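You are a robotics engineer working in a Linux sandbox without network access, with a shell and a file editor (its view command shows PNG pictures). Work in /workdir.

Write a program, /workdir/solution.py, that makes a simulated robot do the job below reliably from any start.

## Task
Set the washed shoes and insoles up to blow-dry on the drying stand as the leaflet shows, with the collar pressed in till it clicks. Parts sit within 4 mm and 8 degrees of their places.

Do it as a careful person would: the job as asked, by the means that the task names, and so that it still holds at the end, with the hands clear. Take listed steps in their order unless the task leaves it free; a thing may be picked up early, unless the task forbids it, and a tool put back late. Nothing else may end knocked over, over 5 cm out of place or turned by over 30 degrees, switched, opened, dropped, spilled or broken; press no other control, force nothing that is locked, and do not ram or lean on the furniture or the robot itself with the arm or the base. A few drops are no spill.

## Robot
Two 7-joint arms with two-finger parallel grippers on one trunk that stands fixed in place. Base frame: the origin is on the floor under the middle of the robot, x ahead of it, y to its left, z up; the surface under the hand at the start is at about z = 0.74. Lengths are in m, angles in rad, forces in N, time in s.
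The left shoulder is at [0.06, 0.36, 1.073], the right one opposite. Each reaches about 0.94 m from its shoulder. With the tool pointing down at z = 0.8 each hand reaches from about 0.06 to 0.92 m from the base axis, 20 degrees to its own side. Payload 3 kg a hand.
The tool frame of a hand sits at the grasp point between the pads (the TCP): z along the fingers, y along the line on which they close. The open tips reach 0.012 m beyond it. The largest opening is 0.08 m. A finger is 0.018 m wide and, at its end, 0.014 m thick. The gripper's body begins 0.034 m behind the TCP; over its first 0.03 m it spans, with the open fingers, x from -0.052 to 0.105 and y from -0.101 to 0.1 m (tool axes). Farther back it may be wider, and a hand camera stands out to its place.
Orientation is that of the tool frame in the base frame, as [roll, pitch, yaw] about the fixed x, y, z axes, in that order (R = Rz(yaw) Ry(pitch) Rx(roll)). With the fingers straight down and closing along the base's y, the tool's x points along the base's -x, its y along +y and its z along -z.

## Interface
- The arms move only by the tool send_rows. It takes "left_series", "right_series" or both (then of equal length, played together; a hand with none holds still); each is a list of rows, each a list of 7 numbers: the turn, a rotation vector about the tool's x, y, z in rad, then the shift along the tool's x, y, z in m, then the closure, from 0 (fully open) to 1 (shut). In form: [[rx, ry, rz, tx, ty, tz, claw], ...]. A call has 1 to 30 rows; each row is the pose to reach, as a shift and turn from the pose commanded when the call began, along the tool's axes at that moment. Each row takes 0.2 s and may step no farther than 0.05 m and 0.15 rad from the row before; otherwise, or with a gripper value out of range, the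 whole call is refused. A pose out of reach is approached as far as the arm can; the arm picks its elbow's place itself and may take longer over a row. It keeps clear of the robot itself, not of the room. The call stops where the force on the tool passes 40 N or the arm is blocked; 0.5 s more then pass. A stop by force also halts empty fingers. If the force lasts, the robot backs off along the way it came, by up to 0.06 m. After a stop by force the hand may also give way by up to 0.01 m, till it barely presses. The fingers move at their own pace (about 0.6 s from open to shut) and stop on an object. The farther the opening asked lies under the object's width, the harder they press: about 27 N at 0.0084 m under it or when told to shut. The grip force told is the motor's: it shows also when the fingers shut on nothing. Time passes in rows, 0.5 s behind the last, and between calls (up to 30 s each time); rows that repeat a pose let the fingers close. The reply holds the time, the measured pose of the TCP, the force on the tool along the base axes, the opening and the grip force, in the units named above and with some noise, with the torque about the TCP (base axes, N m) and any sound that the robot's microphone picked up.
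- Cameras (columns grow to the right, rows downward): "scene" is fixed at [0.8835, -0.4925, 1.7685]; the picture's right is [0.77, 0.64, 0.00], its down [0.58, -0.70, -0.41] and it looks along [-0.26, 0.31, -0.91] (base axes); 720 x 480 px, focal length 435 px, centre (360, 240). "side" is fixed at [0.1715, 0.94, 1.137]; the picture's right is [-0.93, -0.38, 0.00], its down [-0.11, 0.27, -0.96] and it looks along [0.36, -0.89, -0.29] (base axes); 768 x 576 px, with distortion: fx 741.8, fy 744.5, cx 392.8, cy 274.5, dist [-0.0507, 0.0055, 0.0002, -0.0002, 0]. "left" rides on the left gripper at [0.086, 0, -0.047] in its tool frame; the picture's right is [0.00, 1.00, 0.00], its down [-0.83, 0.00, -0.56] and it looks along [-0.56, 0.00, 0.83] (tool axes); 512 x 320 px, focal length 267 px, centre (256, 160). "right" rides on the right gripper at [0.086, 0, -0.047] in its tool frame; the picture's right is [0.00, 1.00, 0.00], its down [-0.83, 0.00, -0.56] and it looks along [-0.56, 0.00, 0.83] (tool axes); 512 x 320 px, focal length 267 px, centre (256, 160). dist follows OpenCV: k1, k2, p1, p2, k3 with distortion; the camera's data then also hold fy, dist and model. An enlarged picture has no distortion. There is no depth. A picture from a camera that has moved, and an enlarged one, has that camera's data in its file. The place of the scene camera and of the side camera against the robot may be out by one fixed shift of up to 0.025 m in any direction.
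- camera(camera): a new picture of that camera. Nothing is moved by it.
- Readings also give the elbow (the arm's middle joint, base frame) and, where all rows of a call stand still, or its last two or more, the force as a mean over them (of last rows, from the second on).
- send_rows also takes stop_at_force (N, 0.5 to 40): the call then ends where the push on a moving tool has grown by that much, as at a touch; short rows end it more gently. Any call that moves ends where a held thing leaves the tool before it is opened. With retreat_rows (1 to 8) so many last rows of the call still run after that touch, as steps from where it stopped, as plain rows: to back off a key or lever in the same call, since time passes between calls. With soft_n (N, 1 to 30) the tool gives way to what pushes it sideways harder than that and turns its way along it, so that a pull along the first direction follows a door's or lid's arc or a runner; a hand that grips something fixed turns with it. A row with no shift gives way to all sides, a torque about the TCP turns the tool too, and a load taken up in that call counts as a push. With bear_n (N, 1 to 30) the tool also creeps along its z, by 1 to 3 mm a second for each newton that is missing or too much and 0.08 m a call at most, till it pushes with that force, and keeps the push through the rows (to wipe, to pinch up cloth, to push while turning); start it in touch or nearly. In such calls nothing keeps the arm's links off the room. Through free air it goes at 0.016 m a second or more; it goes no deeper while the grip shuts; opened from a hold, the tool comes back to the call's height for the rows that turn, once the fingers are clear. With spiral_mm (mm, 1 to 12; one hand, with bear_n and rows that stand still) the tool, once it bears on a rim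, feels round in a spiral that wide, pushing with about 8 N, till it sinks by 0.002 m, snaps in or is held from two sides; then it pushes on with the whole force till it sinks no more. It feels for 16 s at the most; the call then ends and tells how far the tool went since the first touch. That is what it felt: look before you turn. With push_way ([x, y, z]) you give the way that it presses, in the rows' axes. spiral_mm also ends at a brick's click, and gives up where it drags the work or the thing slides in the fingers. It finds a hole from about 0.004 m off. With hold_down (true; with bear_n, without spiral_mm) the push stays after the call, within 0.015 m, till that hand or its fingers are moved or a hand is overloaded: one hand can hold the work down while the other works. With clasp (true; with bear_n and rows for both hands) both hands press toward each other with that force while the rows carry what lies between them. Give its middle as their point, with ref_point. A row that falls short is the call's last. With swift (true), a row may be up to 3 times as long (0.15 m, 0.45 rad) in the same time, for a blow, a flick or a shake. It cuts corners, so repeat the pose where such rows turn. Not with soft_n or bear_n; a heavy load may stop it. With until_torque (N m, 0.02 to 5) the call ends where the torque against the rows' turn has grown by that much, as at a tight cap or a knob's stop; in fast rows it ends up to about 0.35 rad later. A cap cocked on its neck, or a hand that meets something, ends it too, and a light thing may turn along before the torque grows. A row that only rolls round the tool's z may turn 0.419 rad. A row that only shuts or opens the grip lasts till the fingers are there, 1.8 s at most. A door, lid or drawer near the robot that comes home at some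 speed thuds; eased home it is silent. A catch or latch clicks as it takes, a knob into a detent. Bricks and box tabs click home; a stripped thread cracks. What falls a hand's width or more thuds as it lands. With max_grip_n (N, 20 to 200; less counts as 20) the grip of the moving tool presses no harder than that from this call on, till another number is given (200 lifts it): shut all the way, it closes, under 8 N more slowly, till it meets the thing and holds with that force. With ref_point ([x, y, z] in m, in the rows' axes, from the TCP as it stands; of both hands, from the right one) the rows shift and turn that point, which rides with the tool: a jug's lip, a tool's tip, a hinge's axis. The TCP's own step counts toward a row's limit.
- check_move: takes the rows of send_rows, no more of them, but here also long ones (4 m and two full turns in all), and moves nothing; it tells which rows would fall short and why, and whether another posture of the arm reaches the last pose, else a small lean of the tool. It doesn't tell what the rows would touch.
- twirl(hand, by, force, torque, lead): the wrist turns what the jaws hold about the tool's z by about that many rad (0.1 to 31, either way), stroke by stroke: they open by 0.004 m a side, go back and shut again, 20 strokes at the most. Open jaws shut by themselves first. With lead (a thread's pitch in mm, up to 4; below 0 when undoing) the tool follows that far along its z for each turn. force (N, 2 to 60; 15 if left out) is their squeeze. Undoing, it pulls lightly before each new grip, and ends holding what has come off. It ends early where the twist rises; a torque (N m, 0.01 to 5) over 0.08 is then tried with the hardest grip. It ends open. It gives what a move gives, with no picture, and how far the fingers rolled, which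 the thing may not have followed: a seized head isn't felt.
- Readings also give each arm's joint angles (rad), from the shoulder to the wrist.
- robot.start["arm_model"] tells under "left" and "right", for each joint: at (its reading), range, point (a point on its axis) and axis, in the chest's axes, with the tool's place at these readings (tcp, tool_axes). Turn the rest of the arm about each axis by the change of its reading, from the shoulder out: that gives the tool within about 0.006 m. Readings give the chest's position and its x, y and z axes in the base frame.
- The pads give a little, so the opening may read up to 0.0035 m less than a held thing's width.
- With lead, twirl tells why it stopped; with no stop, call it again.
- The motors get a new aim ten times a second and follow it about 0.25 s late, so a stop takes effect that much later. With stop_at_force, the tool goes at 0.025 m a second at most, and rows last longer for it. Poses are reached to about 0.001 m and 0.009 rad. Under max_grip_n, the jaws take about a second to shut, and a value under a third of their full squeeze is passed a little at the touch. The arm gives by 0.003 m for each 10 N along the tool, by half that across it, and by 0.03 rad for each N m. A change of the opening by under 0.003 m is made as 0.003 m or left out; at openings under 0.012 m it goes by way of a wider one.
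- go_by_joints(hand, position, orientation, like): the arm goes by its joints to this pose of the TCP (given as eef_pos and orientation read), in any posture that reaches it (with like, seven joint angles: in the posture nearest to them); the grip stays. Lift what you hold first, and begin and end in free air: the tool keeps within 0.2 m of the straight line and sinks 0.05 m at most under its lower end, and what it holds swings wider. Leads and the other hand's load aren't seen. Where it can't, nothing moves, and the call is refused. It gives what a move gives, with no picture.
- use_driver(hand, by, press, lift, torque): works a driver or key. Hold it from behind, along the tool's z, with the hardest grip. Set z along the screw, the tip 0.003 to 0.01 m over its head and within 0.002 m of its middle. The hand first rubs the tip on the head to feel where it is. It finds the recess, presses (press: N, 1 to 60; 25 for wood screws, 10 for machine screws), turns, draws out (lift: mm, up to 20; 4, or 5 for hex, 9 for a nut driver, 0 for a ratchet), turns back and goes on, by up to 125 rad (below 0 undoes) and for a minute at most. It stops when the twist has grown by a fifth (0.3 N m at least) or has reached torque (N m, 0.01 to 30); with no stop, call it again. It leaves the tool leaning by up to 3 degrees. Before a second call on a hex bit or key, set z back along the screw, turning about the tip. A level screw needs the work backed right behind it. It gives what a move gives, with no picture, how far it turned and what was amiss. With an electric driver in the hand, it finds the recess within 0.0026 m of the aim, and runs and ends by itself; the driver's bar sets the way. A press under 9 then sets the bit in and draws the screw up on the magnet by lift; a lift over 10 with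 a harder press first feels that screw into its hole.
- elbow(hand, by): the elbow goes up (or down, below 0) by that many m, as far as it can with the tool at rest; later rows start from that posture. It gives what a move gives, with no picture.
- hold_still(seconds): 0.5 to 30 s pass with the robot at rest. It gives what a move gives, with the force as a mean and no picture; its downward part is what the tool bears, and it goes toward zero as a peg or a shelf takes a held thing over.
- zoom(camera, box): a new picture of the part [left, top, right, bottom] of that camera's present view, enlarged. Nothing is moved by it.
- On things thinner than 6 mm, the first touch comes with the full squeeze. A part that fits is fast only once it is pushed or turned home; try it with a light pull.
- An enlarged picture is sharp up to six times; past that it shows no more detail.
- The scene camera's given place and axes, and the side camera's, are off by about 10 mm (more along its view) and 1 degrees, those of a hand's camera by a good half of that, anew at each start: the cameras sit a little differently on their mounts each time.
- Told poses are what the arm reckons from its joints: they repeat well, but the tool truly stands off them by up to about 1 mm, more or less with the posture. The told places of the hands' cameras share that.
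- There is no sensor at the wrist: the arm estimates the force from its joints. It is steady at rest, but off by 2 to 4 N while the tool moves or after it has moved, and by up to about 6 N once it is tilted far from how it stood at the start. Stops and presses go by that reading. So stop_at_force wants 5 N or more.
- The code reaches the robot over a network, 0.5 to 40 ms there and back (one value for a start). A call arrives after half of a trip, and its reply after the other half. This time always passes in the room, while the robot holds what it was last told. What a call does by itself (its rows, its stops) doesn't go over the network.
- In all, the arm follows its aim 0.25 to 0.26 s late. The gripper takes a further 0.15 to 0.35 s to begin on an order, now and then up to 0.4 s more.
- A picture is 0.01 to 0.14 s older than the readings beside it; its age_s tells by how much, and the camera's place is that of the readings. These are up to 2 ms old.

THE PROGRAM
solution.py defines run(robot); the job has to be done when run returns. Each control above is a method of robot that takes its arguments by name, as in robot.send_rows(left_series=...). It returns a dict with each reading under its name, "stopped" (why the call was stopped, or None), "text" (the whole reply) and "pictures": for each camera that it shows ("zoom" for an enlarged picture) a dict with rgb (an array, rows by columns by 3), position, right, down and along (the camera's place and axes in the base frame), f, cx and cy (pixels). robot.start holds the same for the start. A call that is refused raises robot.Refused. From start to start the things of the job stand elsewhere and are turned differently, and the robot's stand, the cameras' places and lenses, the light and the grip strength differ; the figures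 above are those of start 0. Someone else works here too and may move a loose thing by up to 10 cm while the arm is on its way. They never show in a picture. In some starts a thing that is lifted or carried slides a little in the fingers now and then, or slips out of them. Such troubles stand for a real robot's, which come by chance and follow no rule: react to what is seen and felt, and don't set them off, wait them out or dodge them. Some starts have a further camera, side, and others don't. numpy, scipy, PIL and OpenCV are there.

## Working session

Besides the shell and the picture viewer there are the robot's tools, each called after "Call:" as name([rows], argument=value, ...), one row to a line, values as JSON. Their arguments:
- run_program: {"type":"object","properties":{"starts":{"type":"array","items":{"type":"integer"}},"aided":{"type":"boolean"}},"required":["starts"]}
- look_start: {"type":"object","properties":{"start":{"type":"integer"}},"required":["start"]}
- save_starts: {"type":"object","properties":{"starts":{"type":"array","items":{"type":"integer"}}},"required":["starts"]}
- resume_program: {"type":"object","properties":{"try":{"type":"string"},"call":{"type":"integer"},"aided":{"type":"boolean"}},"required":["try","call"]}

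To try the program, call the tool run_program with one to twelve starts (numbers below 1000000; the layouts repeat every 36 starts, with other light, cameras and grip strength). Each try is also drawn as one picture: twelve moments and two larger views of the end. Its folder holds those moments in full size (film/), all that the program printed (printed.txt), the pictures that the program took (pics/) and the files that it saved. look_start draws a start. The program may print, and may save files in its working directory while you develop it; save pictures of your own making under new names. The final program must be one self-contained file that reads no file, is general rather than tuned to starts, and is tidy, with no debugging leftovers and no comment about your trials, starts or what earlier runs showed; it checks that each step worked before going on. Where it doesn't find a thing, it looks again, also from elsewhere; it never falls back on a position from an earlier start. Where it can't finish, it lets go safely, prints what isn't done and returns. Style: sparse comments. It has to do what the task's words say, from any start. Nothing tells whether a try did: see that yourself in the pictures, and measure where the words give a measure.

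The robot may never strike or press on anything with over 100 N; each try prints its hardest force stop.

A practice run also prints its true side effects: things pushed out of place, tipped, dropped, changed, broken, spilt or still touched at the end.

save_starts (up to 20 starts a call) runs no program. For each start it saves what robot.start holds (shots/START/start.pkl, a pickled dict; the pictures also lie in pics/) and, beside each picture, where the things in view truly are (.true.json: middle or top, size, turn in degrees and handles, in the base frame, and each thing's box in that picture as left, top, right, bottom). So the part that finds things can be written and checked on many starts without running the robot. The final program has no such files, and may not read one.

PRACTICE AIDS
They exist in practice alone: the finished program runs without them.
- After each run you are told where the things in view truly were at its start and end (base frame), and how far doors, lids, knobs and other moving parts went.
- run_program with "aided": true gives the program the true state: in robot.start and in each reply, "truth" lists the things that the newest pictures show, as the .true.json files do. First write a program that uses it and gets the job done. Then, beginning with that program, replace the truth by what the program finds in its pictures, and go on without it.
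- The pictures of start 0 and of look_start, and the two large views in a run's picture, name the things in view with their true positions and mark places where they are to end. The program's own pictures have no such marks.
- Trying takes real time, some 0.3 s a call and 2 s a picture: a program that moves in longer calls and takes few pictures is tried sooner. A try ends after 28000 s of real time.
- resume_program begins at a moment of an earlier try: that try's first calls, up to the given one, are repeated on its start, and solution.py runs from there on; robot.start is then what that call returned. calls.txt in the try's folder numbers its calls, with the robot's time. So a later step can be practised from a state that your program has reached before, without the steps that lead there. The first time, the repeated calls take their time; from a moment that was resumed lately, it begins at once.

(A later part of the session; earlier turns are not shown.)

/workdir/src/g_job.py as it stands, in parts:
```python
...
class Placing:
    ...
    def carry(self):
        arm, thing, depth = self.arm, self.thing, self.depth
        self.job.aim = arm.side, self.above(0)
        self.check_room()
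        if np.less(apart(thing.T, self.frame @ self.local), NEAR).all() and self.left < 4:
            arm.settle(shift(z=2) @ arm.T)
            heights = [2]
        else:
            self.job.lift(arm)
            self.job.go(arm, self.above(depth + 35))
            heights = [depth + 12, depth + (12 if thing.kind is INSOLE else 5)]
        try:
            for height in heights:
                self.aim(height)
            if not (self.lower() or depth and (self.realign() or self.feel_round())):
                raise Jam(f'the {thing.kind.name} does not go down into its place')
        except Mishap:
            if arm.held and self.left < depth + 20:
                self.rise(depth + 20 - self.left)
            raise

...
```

```bash
cd /workdir; for s in 114 115 124 127 118 119; do echo "== $s"; grep -E "MISHAP|DRAG|passed its limit|REFUSED|plan (joiner|insole) (inf|[5-9][0-9])" runs/059_start$s/log.txt | sed 's/there is no way to bring/no way/; s/ to its place//' | tr -s ' ' | cut -c1-105 | grep -v "no way" | head -${N:-45}; done
```

```text
== 114
[171 232s] MISHAP FUMBLED insole
[199 275s] plan insole 51.2 1 Stop
[218 309s] MISHAP FUMBLED insole
[248 354s] plan insole inf 0 []
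[248 354s] DRAG left [597. 229. 4.] [-23. -39. 0.] [597.3 228.8 21.9 0. 0. -60. ]
[252 368s] rows {'bear_n': 6, 'stop_at_force': 15} F [0.4 0.5 1.1] gap 0.0 STOP stopped in row 10 (left h
[281 411s] plan insole inf 0 []
[281 411s] DRAG left [749. 466. 4.] [-12. -43. 0.] [749.4 465.6 21.9 0. 0. -30. ]
[318 479s] plan insole inf 0 []
[318 479s] DRAG left [551. 301. 4.] [ -0. -45. 0.] [551.1 300.8 21.9 0. 0. 0. ]
[352 538s] plan insole inf 0 []
[352 538s] DRAG left [739. 422. 4.] [-39. -23. 0.] [738.7 422. 21.9 0. 0. -90. ]
[388 604s] plan insole inf 0 []
[388 604s] DRAG left [552. 255. 4.] [-12. -43. 0.] [ 551.9 255.3 21.9 0. 0. -120. ]
[422 664s] plan insole 89.5 1 Handover
[515 783s] plan insole 57.1 1 Handover
[624 927s] MISHAP FUMBLED joiner
[686 1017s] MISHAP FUMBLED joiner
[821 1193s] plan joiner inf 0 []
[824 1199s] DRAG right [ 924. -350. 29.] [-43. 12. 0.] [ 919.2 -349.9 45.4 0. 25. 180. ]
[919 1314s] plan joiner inf 0 []
[923 1325s] DRAG right [ 909. -343. 28.] [-22. 39. 0.] [ 904.7 -340.1 45.1 0. 25. 150. ]
[1010 1433s] plan joiner inf 0 []
[1014 1443s] DRAG right [ 909. -343. 28.] [-32. 32. 0.] [ 903.7 -343. 45.1 0. 25. 180. ]
[1103 1552s] plan joiner inf 0 []
[1171 1642s] plan joiner inf 0 []
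[1240 1731s] plan joiner inf 0 []
[1310 1822s] plan joiner inf 0 []
[1378 1908s] plan joiner inf 0 []
[1447 1998s] plan joiner inf 0 []
[1516 2086s] plan joiner inf 0 []
[1584 2172s] plan joiner inf 0 []
[1652 2260s] plan joiner inf 0 []
[1721 2349s] plan joiner inf 0 []
[1789 2435s] plan joiner inf 0 []
[1859 2526s] plan joiner inf 0 []
[1927 2612s] plan joiner inf 0 []
[1995 2700s] plan joiner inf 0 []
== 115
[150 211s] MISHAP FUMBLED insole
[183 260s] plan insole 61.5 1 Stop
[204 298s] MISHAP FUMBLED insole
[235 346s] plan insole inf 0 []
[239 356s] DRAG left [712. 446. 4.] [-23. -39. 0.] [712.2 445.6 21.9 0. 0. -30. ]
[278 423s] plan insole inf 0 []
[278 423s] DRAG left [507. 427. 4.] [ 12. -43. 0.] [506.7 427.2 21.9 0. 0. -30. ]
[282 438s] rows {'bear_n': 6, 'stop_at_force': 15} F [-0.4 1.8 4.6] gap 0.0101 STOP stopped in row 16 (le
[316 490s] plan insole inf 0 []
[320 501s] DRAG left [689. 408. 4.] [-12. -43. 0.] [689. 408.2 21.9 0. 0. -90. ]
[355 559s] plan insole inf 0 []
[355 559s] DRAG left [535. 514. 4.] [ 12. -43. 0.] [534.6 513.8 21.9 0. 0. 30. ]
[395 629s] plan insole inf 0 []
[399 640s] DRAG left [677. 365. 4.] [-23. -39. 0.] [677.3 365.3 21.9 0. 0. 30. ]
[435 700s] plan insole inf 0 []
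[435 700s] DRAG left [546. 471. 4.] [-12. -43. 0.] [545.9 470.9 21.9 0. 0. -90. ]
[472 766s] plan insole inf 0 []
[476 777s] DRAG left [655. 327. 4.] [ 39. -23. 0.] [654.5 327. 21.9 0. 0. -30. ]
[511 837s] plan insole inf 0 []
[511 837s] DRAG left [534. 428. 4.] [-12. -43. 0.] [ 534.2 428.2 21.9 0. 0. -150. ]
[546 897s] plan insole inf 0 []
[546 897s] DRAG left [694. 305. 4.] [-45. 0. 0.] [ 694.2 304.9 21.9 0. 0. -150. ]
[582 958s] plan insole inf 0 []
[582 958s] DRAG left [523. 384. 4.] [-12. -43. 0.] [522.9 384.3 21.9 0. 0. 60. ]
[616 1021s] plan insole inf 0 []
[616 1021s] DRAG left [651. 305. 4.] [-43. -12. 0.] [651.2 304.8 21.9 0. 0. -90. ]
[653 1084s] plan insole inf 0 []
[653 1084s] DRAG left [511. 342. 4.] [-12. -43. 0.] [511.2 341.7 21.9 0. 0. -90. ]
[688 1144s] plan insole inf 0 []
[688 1144s] DRAG left [609. 293. 4.] [-12. -43. 0.] [608.8 293.5 21.9 0. 0. 60. ]
[725 1208s] plan insole inf 0 []
[725 1208s] DRAG left [500. 297. 4.] [-23. -39. 0.] [499.5 297.3 21.9 0. 0. 0. ]
[761 1270s] plan insole 89.8 1 Handover
[832 1372s] plan insole 58.4 1 Handover
[922 1494s] MISHAP FUMBLED joiner
[977 1572s] MISHAP FUMBLED joiner
[1094 1733s] plan joiner inf 0 []
[1097 1742s] DRAG left [ 472. -204. 29.] [ 43. -12. 0.] [ 471.9 -203.8 47.2 0. 0. -90. ]
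[1102 1757s] rows {'bear_n': 6, 'stop_at_force': 15} F [ 0.6 -1.4 1.1] gap 0.0101 STOP stopped in row 16 
== 124
[154 227s] MISHAP FUMBLED insole
[206 309s] MISHAP FUMBLED insole
[235 350s] plan insole 55.1 1 Handover
[302 449s] plan insole 56.3 1 Handover
[386 571s] MISHAP FUMBLED joiner
[436 646s] MISHAP FUMBLED joiner
[521 776s] plan joiner inf 0 []
[525 787s] DRAG right [ 814. -273. 29.] [32. 32. 0.] [ 814.3 -272.6 47. 0. 0. 60. ]
[563 849s] plan joiner inf 0 []
[563 849s] DRAG right [ 822. -259. 29.] [39. 22. 0.] [ 816.5 -259.4 45.7 0. 25. 180. ]
[566 863s] rows {'bear_n': 6, 'stop_at_force': 15} F [-0.1 -1.3 2. ] gap 0.0001 STOP stopped in row 9 (ri
[604 922s] plan joiner 52.7 1 Handover
== 127
[97 148s] MISHAP the shoe is not where it was
[190 278s] MISHAP FUMBLED insole
[243 363s] MISHAP FUMBLED insole
[275 410s] plan insole 56.8 1 Handover
[335 498s] plan insole 57.0 1 Handover
[355 527s] MISHAP the insole slipped out of the fingers
[384 566s] plan insole 57.0 1 Handover
[470 693s] MISHAP FUMBLED joiner
[515 762s] MISHAP FUMBLED joiner
[577 848s] plan joiner inf 0 []
[577 848s] DRAG right [ 614. -240. 29.] [-43. 12. 0.] [ 614.4 -240.2 47.4 0. 0. 60. ]
[609 904s] plan joiner 56.7 1 Handover
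== 118
[101 144s] MISHAP the shoe is not where it was
[193 279s] MISHAP FUMBLED insole
[241 353s] MISHAP FUMBLED insole
[267 392s] plan insole 57.4 1 Handover
[330 479s] plan insole 57.5 1 Handover
[418 597s] MISHAP FUMBLED joiner
[467 668s] MISHAP FUMBLED joiner
== 119
[189 231s] MISHAP FUMBLED insole
[234 298s] MISHAP FUMBLED insole
[262 341s] plan insole 56.2 1 Handover
[336 436s] plan insole 56.7 1 Handover
[448 573s] MISHAP FUMBLED joiner
[539 673s] MISHAP FUMBLED joiner
[667 812s] MISHAP the joiner slipped out of the fingers
```

```bash
cd /workdir; ls; cat build.sh; wc -l src/*; cat src/g_job.py
```

```text
bak
base.py
build.sh
exp1.py
pics
py
runs
shots
solution.py
src
start0
tmp
tools
#!/bin/bash
cd /workdir
if [ "$1" = final ]; then cat src/[a-y]_*.py | grep -vE "^ +log\(" > solution.py; else cat src/[a-z]_*.py > solution.py; [ -n "$1" ] && echo "FUMBLE += '$1'.split(',')" >> solution.py; fi
python3 -c "import solution"
   302 src/a_geometry.py
   199 src/b_arm.py
   173 src/c_vision.py
   170 src/d_things.py
   228 src/e_find.py
   338 src/f_plan.py
   815 src/g_job.py
   163 src/z_dev.py
  2388 total


# ---------------------------------------------------------------- knowing where things are

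NEAR = (14, 25)
ROUGHLY = (7, 14)
LEANS = np.array([shift(z=5) @ turn(x=lean) @ shift(z=-5) for lean in (-5, 0, 5)])
NUDGES = np.array([(0, 0), (0, 5), (0, -5), (5, 0), (-5, 0), (7, 7), (7, -7), (-7, 7), (-7, -7)])


class Scene:
    """The arms, the things on the table and the ways to keep track of them.

    built_in holds the seats of the parts that later ones cover; they are known by the stand's place.
    lost holds the things that were last forgotten, as a hint where to look for them.
    """

    def __init__(self, robot):
        self.sounds = []
        self.arms = {side: Arm(robot, side, self.sounds) for side in SIDES}
        self.table, self.things, self.built_in = Table(), [], {}
        self.setbacks, self.aim, self.lost = [], None, []
        for side, arm in self.arms.items():
            arm.partner = self.arms[other_side(side)]

    def all(self, kind):
        return [thing for thing in self.things if thing.kind is kind]

    def others(self, *things):
        return [other for other in self.things if other not in things]

    def held(self):
        return [arm.held for arm in self.arms.values() if arm.held]

    def missing(self):
        return [kind for kind in KINDS if len(self.all(kind)) < kind.count]

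    def forget(self, thing):
        self.things.remove(thing)
        self.lost = [thing, *self.lost[:3]]

    def headroom(self):
        """The height up to which there may be things that aren't known."""
        return max(({LEAFLET: 265, DRYER: 190}.get(kind, 80) for kind in self.missing()), default=0)

    def room(self, *without):
        return Room(self.others(*without), self.table, self.headroom(), self.setbacks)

    def present(self, *without):
        """The room with the arms where they are now."""
        hands = {side: (arm.T, arm.gap) for side, arm in self.arms.items()}
        return Room(self.others(*without), self.table, self.headroom(), self.setbacks, hands)

    @property
    def stand(self):
        return self.all(STAND)[0]

    def sitter(self, seat, leeway):
        """The thing that rests within the leeway (mm, degrees) of the seat, if any."""
        home = self.stand.T @ seat.local @ seat.sag
        for thing in self.others(*self.held()):
            if thing.kind is seat.kind and np.less(seat.kind.misfit(thing.T, home), leeway).all():
                return thing

    def go(self, arm, T):
        """Takes the hand to T in stretches, shorter ones near the wall, and sets the elbow right between them."""
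        room = self.present(arm.held)
        poses = room.route(arm, T)
        while True:
            elbows = posture(arm.side, np.array([arm.T, *poses[:10]]))[2]
            stretch = int(np.clip((elbows[:, 1].min() - self.table.right - 110) / 18, 3, 10))
            if abs(arm.joints[2]) > 0.035 * stretch and room.gap(arm.side, arm.T, arm.gap, arm.load) > 16:
                arm.unwind()
            if not poses:
                return
            stretch = 3 if abs(arm.joints[2]) > 0.5 else stretch
            arm.follow(poses[:stretch])
            poses = poses[stretch:]

    def go_look(self, arm, T):
        """Takes an empty hand as far towards a viewpoint as it gets."""
        arm.opening = WIDE
        try:
            self.go(arm, T)
        except Slip:
            raise
        except Mishap as mishap:
            log('LOOK', mishap)
            self.setbacks.append((arm.side, T))
            self.back_off(arm)

    def back_off(self, arm):
        """Draws an empty hand gently out of whatever it is in."""
        if not arm.held and self.present().gap(arm.side, arm.T, WIDE) < 12:
            back = arm.T @ shift(z=-50)
            arm.play(between(arm.T, back if back[2, 3] > arm.T[2, 3] else shift(z=20) @ back, 12, 6), stop_at_force=15)

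    def park(self, arm):
        if apart(arm.T, PARK[arm.side])[0] > 20:
            self.go(arm, PARK[arm.side])

    def use(self, side):
        self.park(self.arms[side].partner)
        return self.arms[side]

    def views(self, side, spots, distance, headings=(None,)):
        """Pictures of those spots that the hand can get a look at."""
        arm, views = self.use(side), []
        for spot, heading in itertools.product(spots, headings):
            T = self.room().viewpoint(side, np.array(spot, float), distance, heading)[1]
            if T is not None:
                self.go_look(arm, T)
                views.append(arm.picture())
        return views

    def overview(self, side, offset=0):
        sign = 1 if side == 'left' else -1
        spots = [(x + offset, sign * (y + offset), 0) for x, y in ((470, 130), (820, 130), (820, 400), (470, 400))]
        return self.views(side, spots, 430)

    def glances(self, spot, distance=300):
        """Pictures of the spot from three sides, by the empty hand that gets there best."""
        options = []
        for side in SIDES:
            cost, T = self.room().viewpoint(side, spot, distance)
            if T is not None and not self.arms[side].held:
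                options.append((cost + length(T[:3, 3] - self.arms[side].T[:3, 3]) / 300, side, heading_of(T @ DOWN)))
        if not options:
            return []
        _, side, yaw = min(options)
        return self.views(side, [spot], distance, yaw + np.array([-65, 0, 65]))

    def survey(self):
        """Measures the table, finds the things and sets the hands' cameras right."""
        views, arms = [], list(self.arms.values())
        for arm in arms:
            own = self.overview(arm.side)
            arm.white = white_of(own)
            locate_fingers(arm, own)
            if arm.side == 'left':
                self.table.measure(own)
            views += own
        self.find(views, (LEAFLET, STAND))
        if self.all(STAND):
            calibrate(arms, [self.stand], views, (8, 6, 4, 3, 2))
        self.find(views)
        self.seek(views, False)
        for side, headings in (('right', (-50, 20, 90)), ('left', (-90, -20, 50))):
            views += self.views(side, [self.stand.middle], 330, headings)
        calibrate(arms, [self.stand], views, (6, 4, 3))
        for arm in arms:
            locate_fingers(arm, views)
        calibrate(arms, self.things, views, (6, 4, 2.5, 1.5, 1.5))
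        for spout in self.all(SPOUT):
            clues = Clues(views, self.others(spout), self.table)
            own, reverse = (clues.refine(Thing(SPOUT, T))[0] for T in (spout.T, spout.T @ SPOUT.reversals[0]))
            log('ends', round(own, 2), round(reverse, 2))
            if reverse > own - 0.18:
                self.inspect(spout)
        self.seek(views, False)

    def sightings(self, clues, kind, fallen):
        """The best guesses at one more thing of the kind, with their scores."""
        found = [clues.search(kind)] if fallen or kind is not INSOLE else []
        for rack in self.all(RACK) if kind is INSOLE else ():
            found += clues.racked(rack, [y for y in (-20, 20) if all(
                length(apply(rack.T, (0, y, 41)) - insole.middle) > 15 for insole in self.all(INSOLE))])
        for holder in self.all(HOLDER) if kind is DRYER else ():
            found.append(clues.choose(kind, holder.T @ IN_HOLDER.local @ SPINS))
        found += [clues.refine(Thing(kind, t.T), t.spread is LOOSE) for t in self.lost if t.kind is kind]
        if fallen and kind.candidates:
            if self.all(STAND):
                seats = np.array([self.stand.T @ seat.local @ seat.sag for seat in SEATS if seat.kind is kind])
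                found += [clues.refine(Thing(kind, T @ alike)) for T in seats for alike in kind.alike]
            score, thing = clues.search(kind, True)
            found.append((score - 0.15, thing))
        return found

    def find(self, views, kinds=KINDS, fallen=False):
        """Adds the missing things that the views show."""
        clues = Clues(views, self.others(*self.held()), self.table)
        for kind in kinds:
            misses = 0
            while kind in self.missing() and misses < 2:
                score, thing = max(self.sightings(clues, kind, fallen), key=first, default=(0, None))
                log('find', kind.name, round(score, 2), thing and six(thing.T))
                if score < kind.needs:
                    misses += 1
                else:
                    self.things.append(thing)
                    clues.add(thing)

    def seek(self, views, fallen=True):
        """Looks over the whole table, and again from other places, as long as something is missing."""
        for offset in (-40, 50, 0):
            if not self.missing():
                return
            for side in SIDES:
                if not self.arms[side].held:
                    views = views[-10:] + self.overview(side, offset)
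            self.find(views, fallen=fallen or not offset)
        if self.missing():
            raise Stuck(f'the {self.missing()[0].name} cannot be found')

    def track(self, thing, views, spread=None):
        """Fits the thing anew, with whatever is seated on it, and returns the share of its outline that is found."""
        riders = {self.sitter(seat, NEAR) for seat in SEATS} - {None} if thing.kind is STAND else ()
        before, level, others = thing.T, thing.level, self.others(thing)
        if spread is None:
            spread = SLIDING if thing.spread is LOOSE and len(views) < 2 else thing.spread
        starts = [before, *level @ LEANS] if thing.on_edge else before @ thing.kind.alike
        found = best_fit(thing, views, others, starts, spread)
        if found < 0.88 and spread[1] and not thing.on_edge:
            starts = [shift(*level[:2, :2] @ nudge) @ thing.T for nudge in NUDGES]
            found = best_fit(thing, views, others, starts, spread, enough=0.88)
        tell_ends(thing, views, others)
        for rider in riders:
            rider.T = thing.T @ inv(before) @ rider.T
        return found

    def update(self, views):
        """Corrects the things that the views show well and forgets those that are gone."""
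        for thing in self.others(*self.held(), *self.all(LEAFLET), *self.built_in):
            spots, others = apply(thing.T, thing.kind.marks[0]), self.others(thing)
            good = [view for view in views if length(view.T[:3, 3] - thing.middle) < 520
                    and view.project(spots)[1].mean() > (0.95 if thing.kind is DRYER else 0.6)
                    and len(view.outline(thing, others)[0]) > 25]
            if len(good) > 1 and self.track(thing, good) < 0.42:
                self.forget(thing)

    def inspect(self, thing):
        """Finds the thing anew in close pictures."""
        views = self.glances(thing.middle, 150 + thing.mesh.radius)
        self.forget(thing)
        self.find(views, [thing.kind], True)

    def review(self, spot):
        """Takes a fresh look around the spot and finds whatever is no longer where it was."""
        if not self.missing():
            self.built_in = {thing: seat for thing, seat in self.built_in.items() if self.sitter(COVERS[seat], NEAR)}
        views = self.glances(spot)
        self.update(views)
        if self.missing():
            known = list(self.things)
            self.find(views, fallen=True)
            self.seek(views)
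            for thing in self.others(*known):
                self.inspect(thing)
            for thing, seat in self.built_in.items() if self.all(STAND) else ():
                thing.T = self.stand.T @ seat.local


# ---------------------------------------------------------------- the job

def slides(tool, grip, drops, tilts, sides):
    """Poses to which a held thing may have slid and turned between the pads, the likeliest first."""
    down = -tool[2, :3] * (1, 0, 1)
    aside = np.cross(down, (0, 1, 0))
    tries = itertools.product((0, 7, 14, 21, -7, 29)[:drops], (0, -9, 9, -18, 18, -28, 28, -38, 38)[:tilts],
                              (0, -9, 9)[:sides])
    return [tool @ shift(*(drop * down + x * aside)) @ turn(y=tilt) @ inv(grip)
            for drop, tilt, x in sorted(tries, key=np.linalg.norm)]


class Placing:
    """One attempt to carry the held thing to where and to leave it there.

    short is how far that pose lies above the seat, depth how far the thing is then sunk in, and slack how far from
    that pose it counts as arrived.
    watched tells whether the other hand has a view from the side; it is None until that hand is called.
    """

    def __init__(self, job, arm, stop, where):
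        self.job, self.arm, self.thing, self.seat, self.base = job, arm, arm.held, stop.seat, stop.base
        self.local, self.watched = inv(self.frame) @ where, None
        self.short = max(self.local[2, 3] - stop.seat.local[2, 3], 0) if stop.seat else 0
        self.depth = stop.seat.depth - self.short if stop.seat else 0
        self.way = where[:3, 2] if self.depth else UP
        self.slack = 4 if self.thing.kind is COLLAR else 6 if self.depth else 9

    @property
    def frame(self):
        return self.base.T if self.base else np.eye(4)

    def above(self, height):
        return shift(*(height * self.way)) @ self.frame @ self.local @ self.arm.grip

    @property
    def left(self):
        return dot(self.arm.T[:3, 3] - self.above(0)[:3, 3], self.way)

    @property
    def on_rim(self):
        return self.left > self.depth - 4 > 0

    def check_room(self):
        arm, T = self.arm, self.above(0)
        if self.job.room(self.thing).gap(arm.side, T, arm.gap) < -2 or np.isinf(strain(arm.side, T)):
            raise Mishap(f'the {self.thing.kind.name} has turned too far in the fingers')

    def check_base(self):
        """Corrects the base's place as far as the hand's camera shows it."""
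        base = self.base
        if base:
            view = self.arm.picture()
            shown = len(view.outline(base, self.job.others(base))[0])
            if shown > 80 and self.job.track(base, [view], (2, 2, 0, 0, 0, 0.006)) < 0.45:
                raise Mishap(f'the {base.kind.name} is not where it was', base)

    def side_view(self):
        """The other hand's picture. An insole is free along its slot, so the slot is measured in it as well."""
        view = self.arm.partner.picture(self.thing, 35)
        if self.thing.kind is INSOLE:
            self.job.track(self.base, [view], (2, 0, 0, 0, 0, 0))
        return view

    def measure(self):
        self.job.check_grip(self.arm)
        if self.arm.unsure and self.watched is None:
< truncated lines 347-541 >
...  return thing.level if thing.on_edge else thing.T

        seen_as, T = inv(frame()) @ where, where @ grasp.T
        self.aim, arm.opening = (arm.side, T), opening
        self.go(arm, T @ shift(z=-STANDOFF))
        for look in range(6):
            self.watch(thing, [arm.picture(thing)])
            before, T = T, frame() @ seen_as @ grasp.T
            if np.greater(apart(T, where @ grasp.T), (8, 8)).any():
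                return False
            arm.line(T @ shift(z=-45 if look else -55))
            if look and np.less(apart(T, before), (2.5, 3)).all():
                break
        racked = thing.on_edge and self.rack_of(thing)
        self.grip(arm, thing, T, grasp)
        if racked:
            self.ease(arm, racked)
        return True

    def rack_of(self, insole):
        return next((rack for rack in self.all(RACK) if length(rack.middle - insole.middle) < 50), None)

    def ease(self, arm, rack):
        """An insole that leans outward jams in the rack, so it is set upright, which draws the rack a little nearer."""
        insole = arm.held
        lean = np.degrees(np.arcsin(insole.T[2, 1]))
        way = -np.sign(lean) * insole.level[:3, 1]
        if abs(lean) > 7 and dot(way, insole.middle - rack.middle) > 0:
            angle = min(abs(lean) - 4, 10)
            pull = shift(*3.5 * angle * way)
            upright = insole.T @ shift(z=10) @ turn(x=-np.sign(lean) * angle) @ shift(z=-10)
            for thing in [rack] + [other for other in self.others(insole) if other.on_edge and self.rack_of(other)]:
                thing.T = pull @ thing.T
            log('EASE', lean, pull[:3, 3])
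            arm.line(pull @ upright @ arm.grip, 3)

    def grip(self, arm, thing, T, grasp):
        """Goes in along the fingers to T, shuts them and checks the hold."""
        opening, upright = arm.opening, thing.T[2, 2] > 0.9999 and thing.kind is not INSOLE
        arm.settle(T @ shift(z=-45))
        stopped = arm.feel(T, 9)
        if apply(T, hand_corners(opening))[:, 2].min() < 2.5:
            stopped = stopped or arm.feel(shift(z=-4) @ T, 6)
            arm.settle(shift(z=0.7) @ arm.T if stopped else T)
        if apart(arm.T, T)[0] > 3.5:
            raise Mishap(f'the hand met something on its way to the {thing.kind.name}', thing)
        grip = grasp.T @ shift(z=(inv(T) @ arm.T)[2, 3])
        arm.open(0)
        arm.held, arm.grasp, arm.grip, arm.seen, arm.width = thing, grasp, grip, None, arm.gap
        arm.unsure, arm.strange = thing.kind is INSOLE, False
        if not arm.grips(grasp) or abs(arm.gap - grasp.width) > 6 or self.check_grip(arm) < 0.3:
            arm.held = None
            arm.open(opening)
            raise Mishap(f'the {thing.kind.name} is not well between the fingers', thing)
        if upright:
            arm.unsure |= max(apart(arm.grip, grip)) > 4
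            arm.grip, thing.T = grip, arm.T @ inv(grip)

    def fit_held(self, arm, view, starts, spread):
        """The share of the held thing's outline that is found from the best of these starts, and the grip there."""
        thing, others = arm.held, self.others(arm.held)
        found = best_fit(thing, [view], others, starts, spread, arm.T, 0.9)
        if thing.kind is DRYER and found < 0.9:
            found = best_fit(thing, [view], others, thing.T @ DRYER.alike, spread, arm.T)
        grip, thing.T = inv(thing.T) @ arm.T, arm.T @ inv(arm.grip)
        return found, grip

    def check_grip(self, arm):
        """Measures how the held thing sits in the fingers and returns the share of its outline that is found.

        After the first time only a clear slide counts.
        """
        thing = arm.held
        if thing.kind is DRYER and arm.grasp.close:
            arm.unsure = True
            return 1
        view, edge_on = arm.picture(thing), thing.kind is INSOLE and arm.grasp.width < 6
        if arm.seen is None or edge_on:
            spread = (0, 1, 0, 0, 0, 0) if edge_on else (2, 1, 2, 0.01, 0.06, 0.01)
            found, arm.grip = self.fit_held(arm, view, [arm.T @ inv(arm.grip)], spread)
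            arm.seen = arm.grip
        else:
            thing.T = arm.T @ inv(arm.seen)
            found = fit(thing, [view], self.others(thing), (1,), np.zeros(6), arm.T)
            better, seen = self.fit_held(arm, view, slides(arm.T, arm.seen, 4, 5, 1), (2, 1, 2, 0.04, 0.06, 0.02))
            log('regrip', round(found, 2), round(better, 2), six(inv(seen) @ arm.seen))
            if better > found + 0.07 and (arm.unsure or np.greater(apart(inv(seen), inv(arm.seen)), (2, 3)).any()):
                found, arm.grip, arm.seen = better, arm.grip @ inv(arm.seen) @ seen, seen
                log('ADOPT')
            arm.unsure |= found < 0.6 or max(apart(arm.seen, arm.grasp.T)) > 7 or abs(arm.gap - arm.width) > 2
        thing.T = arm.T @ inv(arm.grip)
        return found

    def call_helper(self, arm):
        """Brings the other hand to where it sees the held thing from the side; False if that fails."""
        helper, thing, room = arm.partner, arm.held, self.present()
        rim = apply(inv(arm.grip), thing.mesh.hull[::len(thing.mesh.hull) // 40 + 1])

        def rate(T):
            eye = apply(inv(arm.T) @ T, CAMERA[:3, 3])
            hidden = hand_mesh(round(arm.gap)).hides(eye, rim).mean()
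            crowded = max(110 - room.to_other_arm(helper.side, T, WIDE, bulk(helper.side, T)), 0)
            return 40 * hidden + 30 * (1 - abs(unit(eye)[1])) ** 2 + (crowded / 25) ** 2

        T = room.viewpoint(helper.side, thing.middle - 15 * UP, 340, slopes=(20, 32, 44), rate=rate)[1]
        if T is not None:
            self.go_look(helper, T)
        return T is not None and apart(helper.T, T)[0] < 80

    def look_across(self, arm, view):
        """Measures with the other hand's camera how the held thing has slid and turned between the pads."""
        found, grip = self.fit_held(arm, view, slides(arm.T, arm.grip, 6, 9, 3), (9, 1, 9, 0, 0.2, 0))
        grip = grip @ shift(y=(inv(grip) @ arm.grip)[1, 3])
        log('across', arm.held.kind.name, round(found, 2), six(inv(grip) @ arm.grip), truth_of(arm.held))
        arm.strange = found < 0.5
        if found > 0.6 and max(apart(inv(grip), inv(arm.grip))) > 1.2:
            arm.grip = arm.seen = grip
            arm.held.T = arm.T @ inv(grip)

    def hand_over(self, giver, where, twin, grasp):
        """Brings the held thing to where the other hand can take it with that grasp, and passes it on."""
        thing, taker = giver.held, giver.partner
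        self.aim = giver.side, where
        self.lift(giver)
        self.go(giver, where)
        self.check_grip(giver)
        self.aim, taker.opening = (taker.side, thing.T @ twin @ grasp.T), grasp.opening
        self.go(taker, thing.T @ twin @ grasp.T @ shift(z=-STANDOFF))
        self.check_grip(giver)
        if giver.unsure:
            self.look_across(giver, taker.picture(thing, 35))
        self.grip(taker, thing, thing.T @ twin @ grasp.T, grasp)
        giver.held = None
        giver.open(giver.grasp.opening)
        giver.line(giver.T @ shift(z=-STANDOFF), 12)
        self.park(giver)

    def lift(self, arm):
        if arm.held.mesh.lowest(arm.held.T) < 70:
            arm.line(shift(z=35) @ arm.T, 8)

    def put(self, arm, stop, where, opening):
        placing = Placing(self, arm, stop, where)
        placing.carry()
        placing.release(opening)

    def drag(self, thing):
        """Draws a thing that cannot be gripped where it lies towards open space, with the shut fingers on its top."""
        room, points = self.room(thing), apply(thing.T, thing.mesh.cloud)
        top = points[(points[:, 2] - 0.4 * length((points - thing.middle)[:, :2])).argmax()]
        points = points[points[:, 2] > points[:, 2].min() + 3][::3] + UP

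        def promise(way):
            gaps = np.array([room.distances(points + share * way, 45) for share in (0, 0.15, 0.3, 0.6, 1)])
            blocked = (gaps < 3).mean(1)
            return (gaps[-1].mean() - 150 * (blocked.max() - blocked[0]) - length(top + way - (560, 0, 0)) / 12
                    + RANDOM.normal())

        way = max((45 * spin[:3, 0] for spin in SPINS), key=promise)
        poses = np.array([shift(*top) @ spin @ turn(y=tilt) @ DOWN @ shift(z=-12) @ turn(z=flip)
                          for spin in SPINS[::2] for tilt in (0, 25, 45) for flip in (0, 90, 180, 270)])
        options = sorted((cost + 6 * (1 + T[2, 2]), side, k) for side in SIDES
                         for k, (T, cost) in enumerate(zip(poses, strain(side, poses) + room.doubt(side, poses))))
        for cost, side, k in options:
            T = shift(z=6) @ poses[k]
            if np.isfinite(cost) and all(room.toll(side, shift(*share * way) @ T, 0, 0) < 8 for share in (0, 0.5, 1)):
                arm = self.use(side)
                log('DRAG', side, top.round(), way.round(), six(T @ DOWN))
                self.aim, arm.opening = (side, T), 0
                self.go(arm, shift(z=45) @ T)
                arm.feel(shift(z=-14) @ T, 6)
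                arm.play(between(arm.T, shift(*way) @ arm.T, 3, 3), bear_n=6, push_way=(-T[2, :3]).tolist(),
                         stop_at_force=15)
                arm.line(shift(z=55) @ arm.T)
                thing.T = shift(*way) @ thing.T
                return

    def bring(self, seats):
        """Takes one step towards filling one of the seats."""
        kind = seats[0].kind
        for arm in self.arms.values():
            if arm.held and arm.held.kind is not kind:
                self.give_up(arm)
        for seat, cover in COVERS.items():
            if cover.kind is kind and self.sitter(seat, ROUGHLY):
                self.built_in[self.sitter(seat, ROUGHLY)] = seat
        settled = [self.sitter(seat, ROUGHLY) for seat in SEATS if seat.kind is kind and seat not in seats]
        things = self.held() or [thing for thing in self.all(kind) if thing not in settled]
        seat = max(seats, key=lambda seat: (self.stand.T @ seat.local)[0, 3])
        for thing in list(things):
            spot = apply(inv(self.stand.T), thing.middle)
            if (abs(spot[:2]) < (170, 115)).all():
                things, seat = [thing], min(seats, key=lambda seat: length(seat.local[:3, 3] - spot))
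        cost, carries, thing = min([(*self.plan(thing, self.goal(seat)), thing) for thing in things], key=first)
        log('plan', kind.name, round(cost, 1), len(carries), carries and type(carries[0][0]).__name__)
        if cost > 50 and self.sitter(seat, 1.5 * seat.leeway if carries else ROUGHLY):
            self.tries[seat] += 4
            return
        strange = self.failures > 1 and any(arm.held and arm.strange for arm in self.arms.values())
        if strange or not carries or self.failures % 5 == 4:
            for arm in self.arms.values():
                if arm.held:
                    self.give_up(arm)
            if not thing.on_edge and not (kind is DRYER and thing.T[2, 2] > 0.9) and not self.sitter(seat, NEAR):
                self.drag(thing)
            raise Mishap(f'there is no way to bring the {kind.name} to its place', thing)
        source, stop, side, g = carries[0]
        passing, taking = isinstance(source, Handover), (source, side, g)
        if passing:
            pick, meeting, twin = source.choice(side, g)
            taking = source.source, 1 - side, pick
        arm = self.use(SIDES[taking[1]])
        if not arm.held:
            where, opening = taking[0].choice(*taking[1:])
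            if not self.take(arm, thing, where, stop.holds[taking[2]], opening):
                return
        if passing:
            self.hand_over(arm, meeting, twin, stop.holds[g])
        else:
            self.tries[seat] += stop.seat is seat
            self.put(arm, stop, *stop.choice(side, g))

    def recover(self, mishap):
        """Backs away and takes stock."""
        thing = mishap.thing
        if self.aim and not isinstance(mishap, Slip):
            self.setbacks.append(self.aim)
        spot = (thing.middle if thing else self.aim[1][:3, 3]) * (1, 1, 0)
        for arm in self.arms.values():
            self.back_off(arm)
            arm.unsure = True
        if thing in self.others(*self.held()):
            self.forget(thing)
        if self.missing() or not self.held() or isinstance(mishap, Jam):
            self.review(spot)

    def work(self):
        self.survey()
        trouble, shaken, checked = None, False, False
        for _ in range(120):
            try:
                if trouble or self.missing():
                    mishap, trouble, shaken = trouble or Mishap('something is missing'), None, True
                    self.recover(mishap)
                elif shaken and not self.held():
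                    shaken = False
                    self.review(self.stand.middle)
                elif self.next_seats():
                    checked = False
                    self.bring(self.next_seats())
                    self.failures = 0
                elif not checked:
                    self.review(self.all(DRYER)[0].middle)
                    self.review(self.stand.middle)
                    checked = True
                else:
                    return
            except Mishap as mishap:
                log('MISHAP', mishap)
                trouble, self.failures = mishap, self.failures + 1
                if self.failures > 16:
                    raise Stuck(str(mishap)) from mishap

    def set_down(self, arm):
        """Lowers the held thing as it is, on a free spot if there is one, and lets go."""
        thing = arm.held
        for spot in self.free_spots(thing, self.room(thing)):
            with contextlib.suppress(Mishap):
                if arm.held:
                    self.lift(arm)
                    self.go(arm, shift(*(spot - thing.middle[:2]), 60 - thing.mesh.lowest(thing.T)) @ arm.T)
                break
        for _ in range(4):
            if not arm.held or arm.feel(shift(z=-100) @ arm.T, 7):
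                break
        arm.held = None
        arm.open(arm.gap + 14)
        self.back_off(arm)

    def give_up(self, arm):
        thing = arm.held
        self.set_down(arm)
        raise Mishap(f'the {thing.kind.name} had to be set down', thing)

    def finish(self):
        """Gets the hands empty and clear, and tells what isn't done."""
        for arm in sorted(self.arms.values(), key=lambda arm: arm.T[2, 3]):
            with contextlib.suppress(Mishap, arm.robot.Refused):
                if arm.held:
                    self.set_down(arm)
                self.park(arm)
        undone = [seat.kind.name for seat in SEATS if not (self.all(STAND) and self.filled(seat))]
        print('Not in place: ' + ', '.join(undone) if undone else 'All parts are in place.')


def run(robot):
    job = Job(robot)
    try:
        job.work()
    except (Mishap, Stuck, robot.Refused) as reason:
        print(f'Cannot go on: {reason}')
    job.finish()
```

```bash
cd /workdir; sed -n 285,490p src/g_job.py
```

```text
    def above(self, height):
        return shift(*(height * self.way)) @ self.frame @ self.local @ self.arm.grip

    @property
    def left(self):
        return dot(self.arm.T[:3, 3] - self.above(0)[:3, 3], self.way)

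    @property
    def on_rim(self):
        return self.left > self.depth - 4 > 0

    def check_room(self):
        arm, T = self.arm, self.above(0)
        if self.job.room(self.thing).gap(arm.side, T, arm.gap) < -2 or np.isinf(strain(arm.side, T)):
            raise Mishap(f'the {self.thing.kind.name} has turned too far in the fingers')

    def check_base(self):
        """Corrects the base's place as far as the hand's camera shows it."""
        base = self.base
        if base:
            view = self.arm.picture()
            shown = len(view.outline(base, self.job.others(base))[0])
            if shown > 80 and self.job.track(base, [view], (2, 2, 0, 0, 0, 0.006)) < 0.45:
                raise Mishap(f'the {base.kind.name} is not where it was', base)

    def side_view(self):
        """The other hand's picture. An insole is free along its slot, so the slot is measured in it as well."""
        view = self.arm.partner.picture(self.thing, 35)
        if self.thing.kind is INSOLE:
            self.job.track(self.base, [view], (2, 0, 0, 0, 0, 0))
        return view

    def measure(self):
        self.job.check_grip(self.arm)
        if self.arm.unsure and self.watched is None:
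            self.watched = self.job.call_helper(self.arm)
        if self.watched:
            self.job.look_across(self.arm, self.side_view())
        self.check_room()

    def bear(self, force, **options):
        self.arm.play([self.arm.T] * 8, bear_n=force, push_way=(-self.way @ self.arm.T[:3, :3]).tolist(), **options)

    def rise(self, by):
        self.arm.line(shift(*(by * self.way)) @ self.arm.T, 8)

    def aim(self, height):
        self.check_base()
        self.measure()
        if self.arm.feel(self.above(height), 12):
            raise Jam(f'the {self.thing.kind.name} met something on its way down')
        self.arm.settle(self.above(height))

    def lower(self):
        """Feels its way down, slowest at the rim, and gives way to the sides where it sticks; True if it arrives."""
        if not (self.on_rim and self.arm.feel(self.above(self.depth - 4), 6, 1)):
            self.arm.feel(self.above(0 if self.short > 1 else -3), 7)
        log('touch: left', round(self.left, 1))
        if self.left > 3:
            self.measure()
        before = np.inf
        while self.depth and self.slack - 1 < self.left < before - 2:
            before = self.left
            self.bear(9, soft_n=5)
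            log('bear: left', round(self.left, 1), 'off', six(inv(self.above(self.left)) @ self.arm.T))
        return abs(self.left) < self.slack

    def realign(self):
        """Lines the thing up anew as the other hand sees it, but does not pull out what has entered and may cling."""
        if self.on_rim:
            self.rise(4)
        self.arm.unsure = True
        self.check_base()
        self.measure()
        self.arm.feel(self.above(self.left), 15)
        return self.lower()

    def feel_round(self):
        """Searches for the opening in a spiral and goes on down from where it is found."""
        if not self.on_rim or self.thing.kind is INSOLE:
            return False
        self.bear(9, spiral_mm=3)
        log('spiral: left', round(self.left, 1), 'off', six(inv(self.above(self.left)) @ self.arm.T))
        self.local[:2, 3] = (inv(self.frame) @ self.thing.T)[:2, 3]
        return abs(self.left) < self.slack or not self.on_rim and self.lower()

    def sink(self):
        """An insole that went in leaning may jump when let go, so it is straightened and lowered if there is room."""
        arm, home, room = self.arm, self.frame @ self.seat.local, self.job.room(self.thing)
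        lean = np.degrees(np.arcsin((inv(home) @ self.thing.T)[2, 1]))
        for rise, angle in itertools.product((0, 2, 4), np.linspace(np.copysign(5.5, lean), lean, 4)):
            T = home @ shift(z=10 + rise) @ turn(x=angle) @ shift(z=-10) @ arm.grip
            if np.isfinite(strain(arm.side, T)) and room.gap(arm.side, T, arm.gap) > 0:
                log('SINK', rise, angle)
                arm.feel(T, 9)
                return

    def carry(self):
        arm, thing, depth = self.arm, self.thing, self.depth
        self.job.aim = arm.side, self.above(0)
        self.check_room()
        if np.less(apart(thing.T, self.frame @ self.local), NEAR).all() and self.left < 4:
            arm.settle(shift(z=2) @ arm.T)
            heights = [2]
        else:
            self.job.lift(arm)
            self.job.go(arm, self.above(depth + 35))
            heights = [depth + 12, depth + (12 if thing.kind is INSOLE else 5)]
        try:
            for height in heights:
                self.aim(height)
            if not (self.lower() or depth and (self.realign() or self.feel_round())):
                raise Jam(f'the {thing.kind.name} does not go down into its place')
        except Mishap:
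            if arm.held and self.left < depth + 20:
                self.rise(depth + 20 - self.left)
            raise

    def release(self, opening):
        """Presses the thing home, lets go and looks at how it sits."""
        arm, thing, seat = self.arm, self.thing, self.seat
        if seat and seat.push > 7:
            self.bear(seat.push)
        if seat in SEATS[-2:] and not self.job.clicked:
            self.bear(30)
        if self.short > 1 and thing.kind is INSOLE:
            self.sink()
        log('put: left', round(self.left, 1))
        arm.held = None
        thing.T = self.frame @ (seat.local @ turn(z=heading_of(self.local)) @ seat.sag if seat else self.local)
        arm.open(min(opening, arm.gap + 12))
        arm.line(arm.T @ shift(z=-STANDOFF), 12)
        self.check_base()
        self.job.watch(thing, [arm.picture(thing), self.side_view()] if self.watched else [arm.picture(thing)])


class Job(Scene):
    def __init__(self, robot):
        super().__init__(robot)
        self.tries, self.done, self.failures = dict.fromkeys(SEATS, 0), set(), 0

    @property
    def clicked(self):
        """The collar snaps as its catch takes and pops if it comes free."""
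        return self.sounds[-1:] == ['snap']

    def filled(self, seat):
        """Whether the seat holds its thing. What was found right once is allowed a wider error of measurement."""
        if seat.kind is COLLAR:
            return self.clicked and bool(self.sitter(seat, ROUGHLY))
        if self.sitter(seat, seat.leeway * (1.3 if seat in self.done else 1)):
            self.done.add(seat)
            return True
        self.done.discard(seat)
        return False

    def next_seats(self):
        """The open seats of the first unfinished step, or of a held thing's step if it has something to go on.

        After several tries a rough fit has to do.
        """
        steps = [[seat for seat in seats
                  if not (self.filled(seat) or self.tries[seat] > 3 and self.sitter(seat, ROUGHLY))] for seats in STEPS]
        for before, seats in zip([[], *STEPS], steps):
            if seats and seats[0].kind in [thing.kind for thing in self.held()]:
                if all(self.sitter(seat, ROUGHLY) for seat in before):
                    return seats
        return next(filter(None, steps), [])

    def free_spots(self, thing, room):
        """Up to four places in the middle of the table that have room for the thing."""
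        spots, chosen = itertools.product(range(420, 700, 45), range(-360, 361, 45)), []
        for spot in sorted(spots, key=lambda s: abs(s[0] - 540) + abs(s[1])):
            if len(chosen) < 4 and all(length(np.subtract(spot, other)) > 120 for other in chosen):
                if room.to_things([(*spot, 15)], 200) > thing.mesh.radius + 25:
                    chosen.append(spot)
        return chosen

    def stations(self, thing, room):
        """Places where the thing can be put down to be taken anew."""
        kind, stops = thing.kind, []
        if kind is INSOLE:
            rack = self.all(RACK)[0]
            return [Stop(kind, [rack.T @ seat.local @ twin], 0, seat, rack) for seat in IN_RACK for twin in RACK.twins
                    if room.to_things(apply(rack.T @ seat.local, [(0, 0, 35)])) > 10]
        yaws = (0,) if kind.round else range(0, 360 // len(kind.twins), 30)
        for spot, yaw, rest in itertools.product(self.free_spots(thing, room), yaws, kind.rests):
            T = turn(z=yaw) @ rest
            stops.append(Stop(kind, [shift(*(spot - apply(T, thing.mesh.centre)[:2])) @ T]))
        if kind is DRYER:
            stops += [Stop(kind, [base.T @ seat.local @ shift(z=z) @ spin for z in (0, 8, 16)], (0, 1, 2), seat, base)
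                      for base, seat in ((self.all(HOLDER)[0], IN_HOLDER), (self.stand, IN_COLLAR)) for spin in SPINS]
        return stops

    def goal(self, seat):
        home = self.stand.T @ seat.local
        if seat.kind is not INSOLE:
            return Stop(seat.kind, [home], seat=seat, base=self.stand)
        leans = span(21, 3)
        sunk = np.minimum(20, 2.1 / np.tan(np.radians(abs(leans) + 0.01)))
        return Stop(INSOLE, [home @ shift(z=20 - d / 2) @ turn(x=a) @ shift(z=-d / 2) for a, d in zip(leans, sunk)],
                    (leans / 5) ** 2 + 2 * (sunk < 19), seat, self.stand)

    def plan(self, thing, goal, *without):
        """The cost and the carries: direct if that is easy, else by way of a station or of the other hand."""
        kind, room, source, own = thing.kind, self.room(thing, *without), Stop(thing.kind, [thing.T]), []
```

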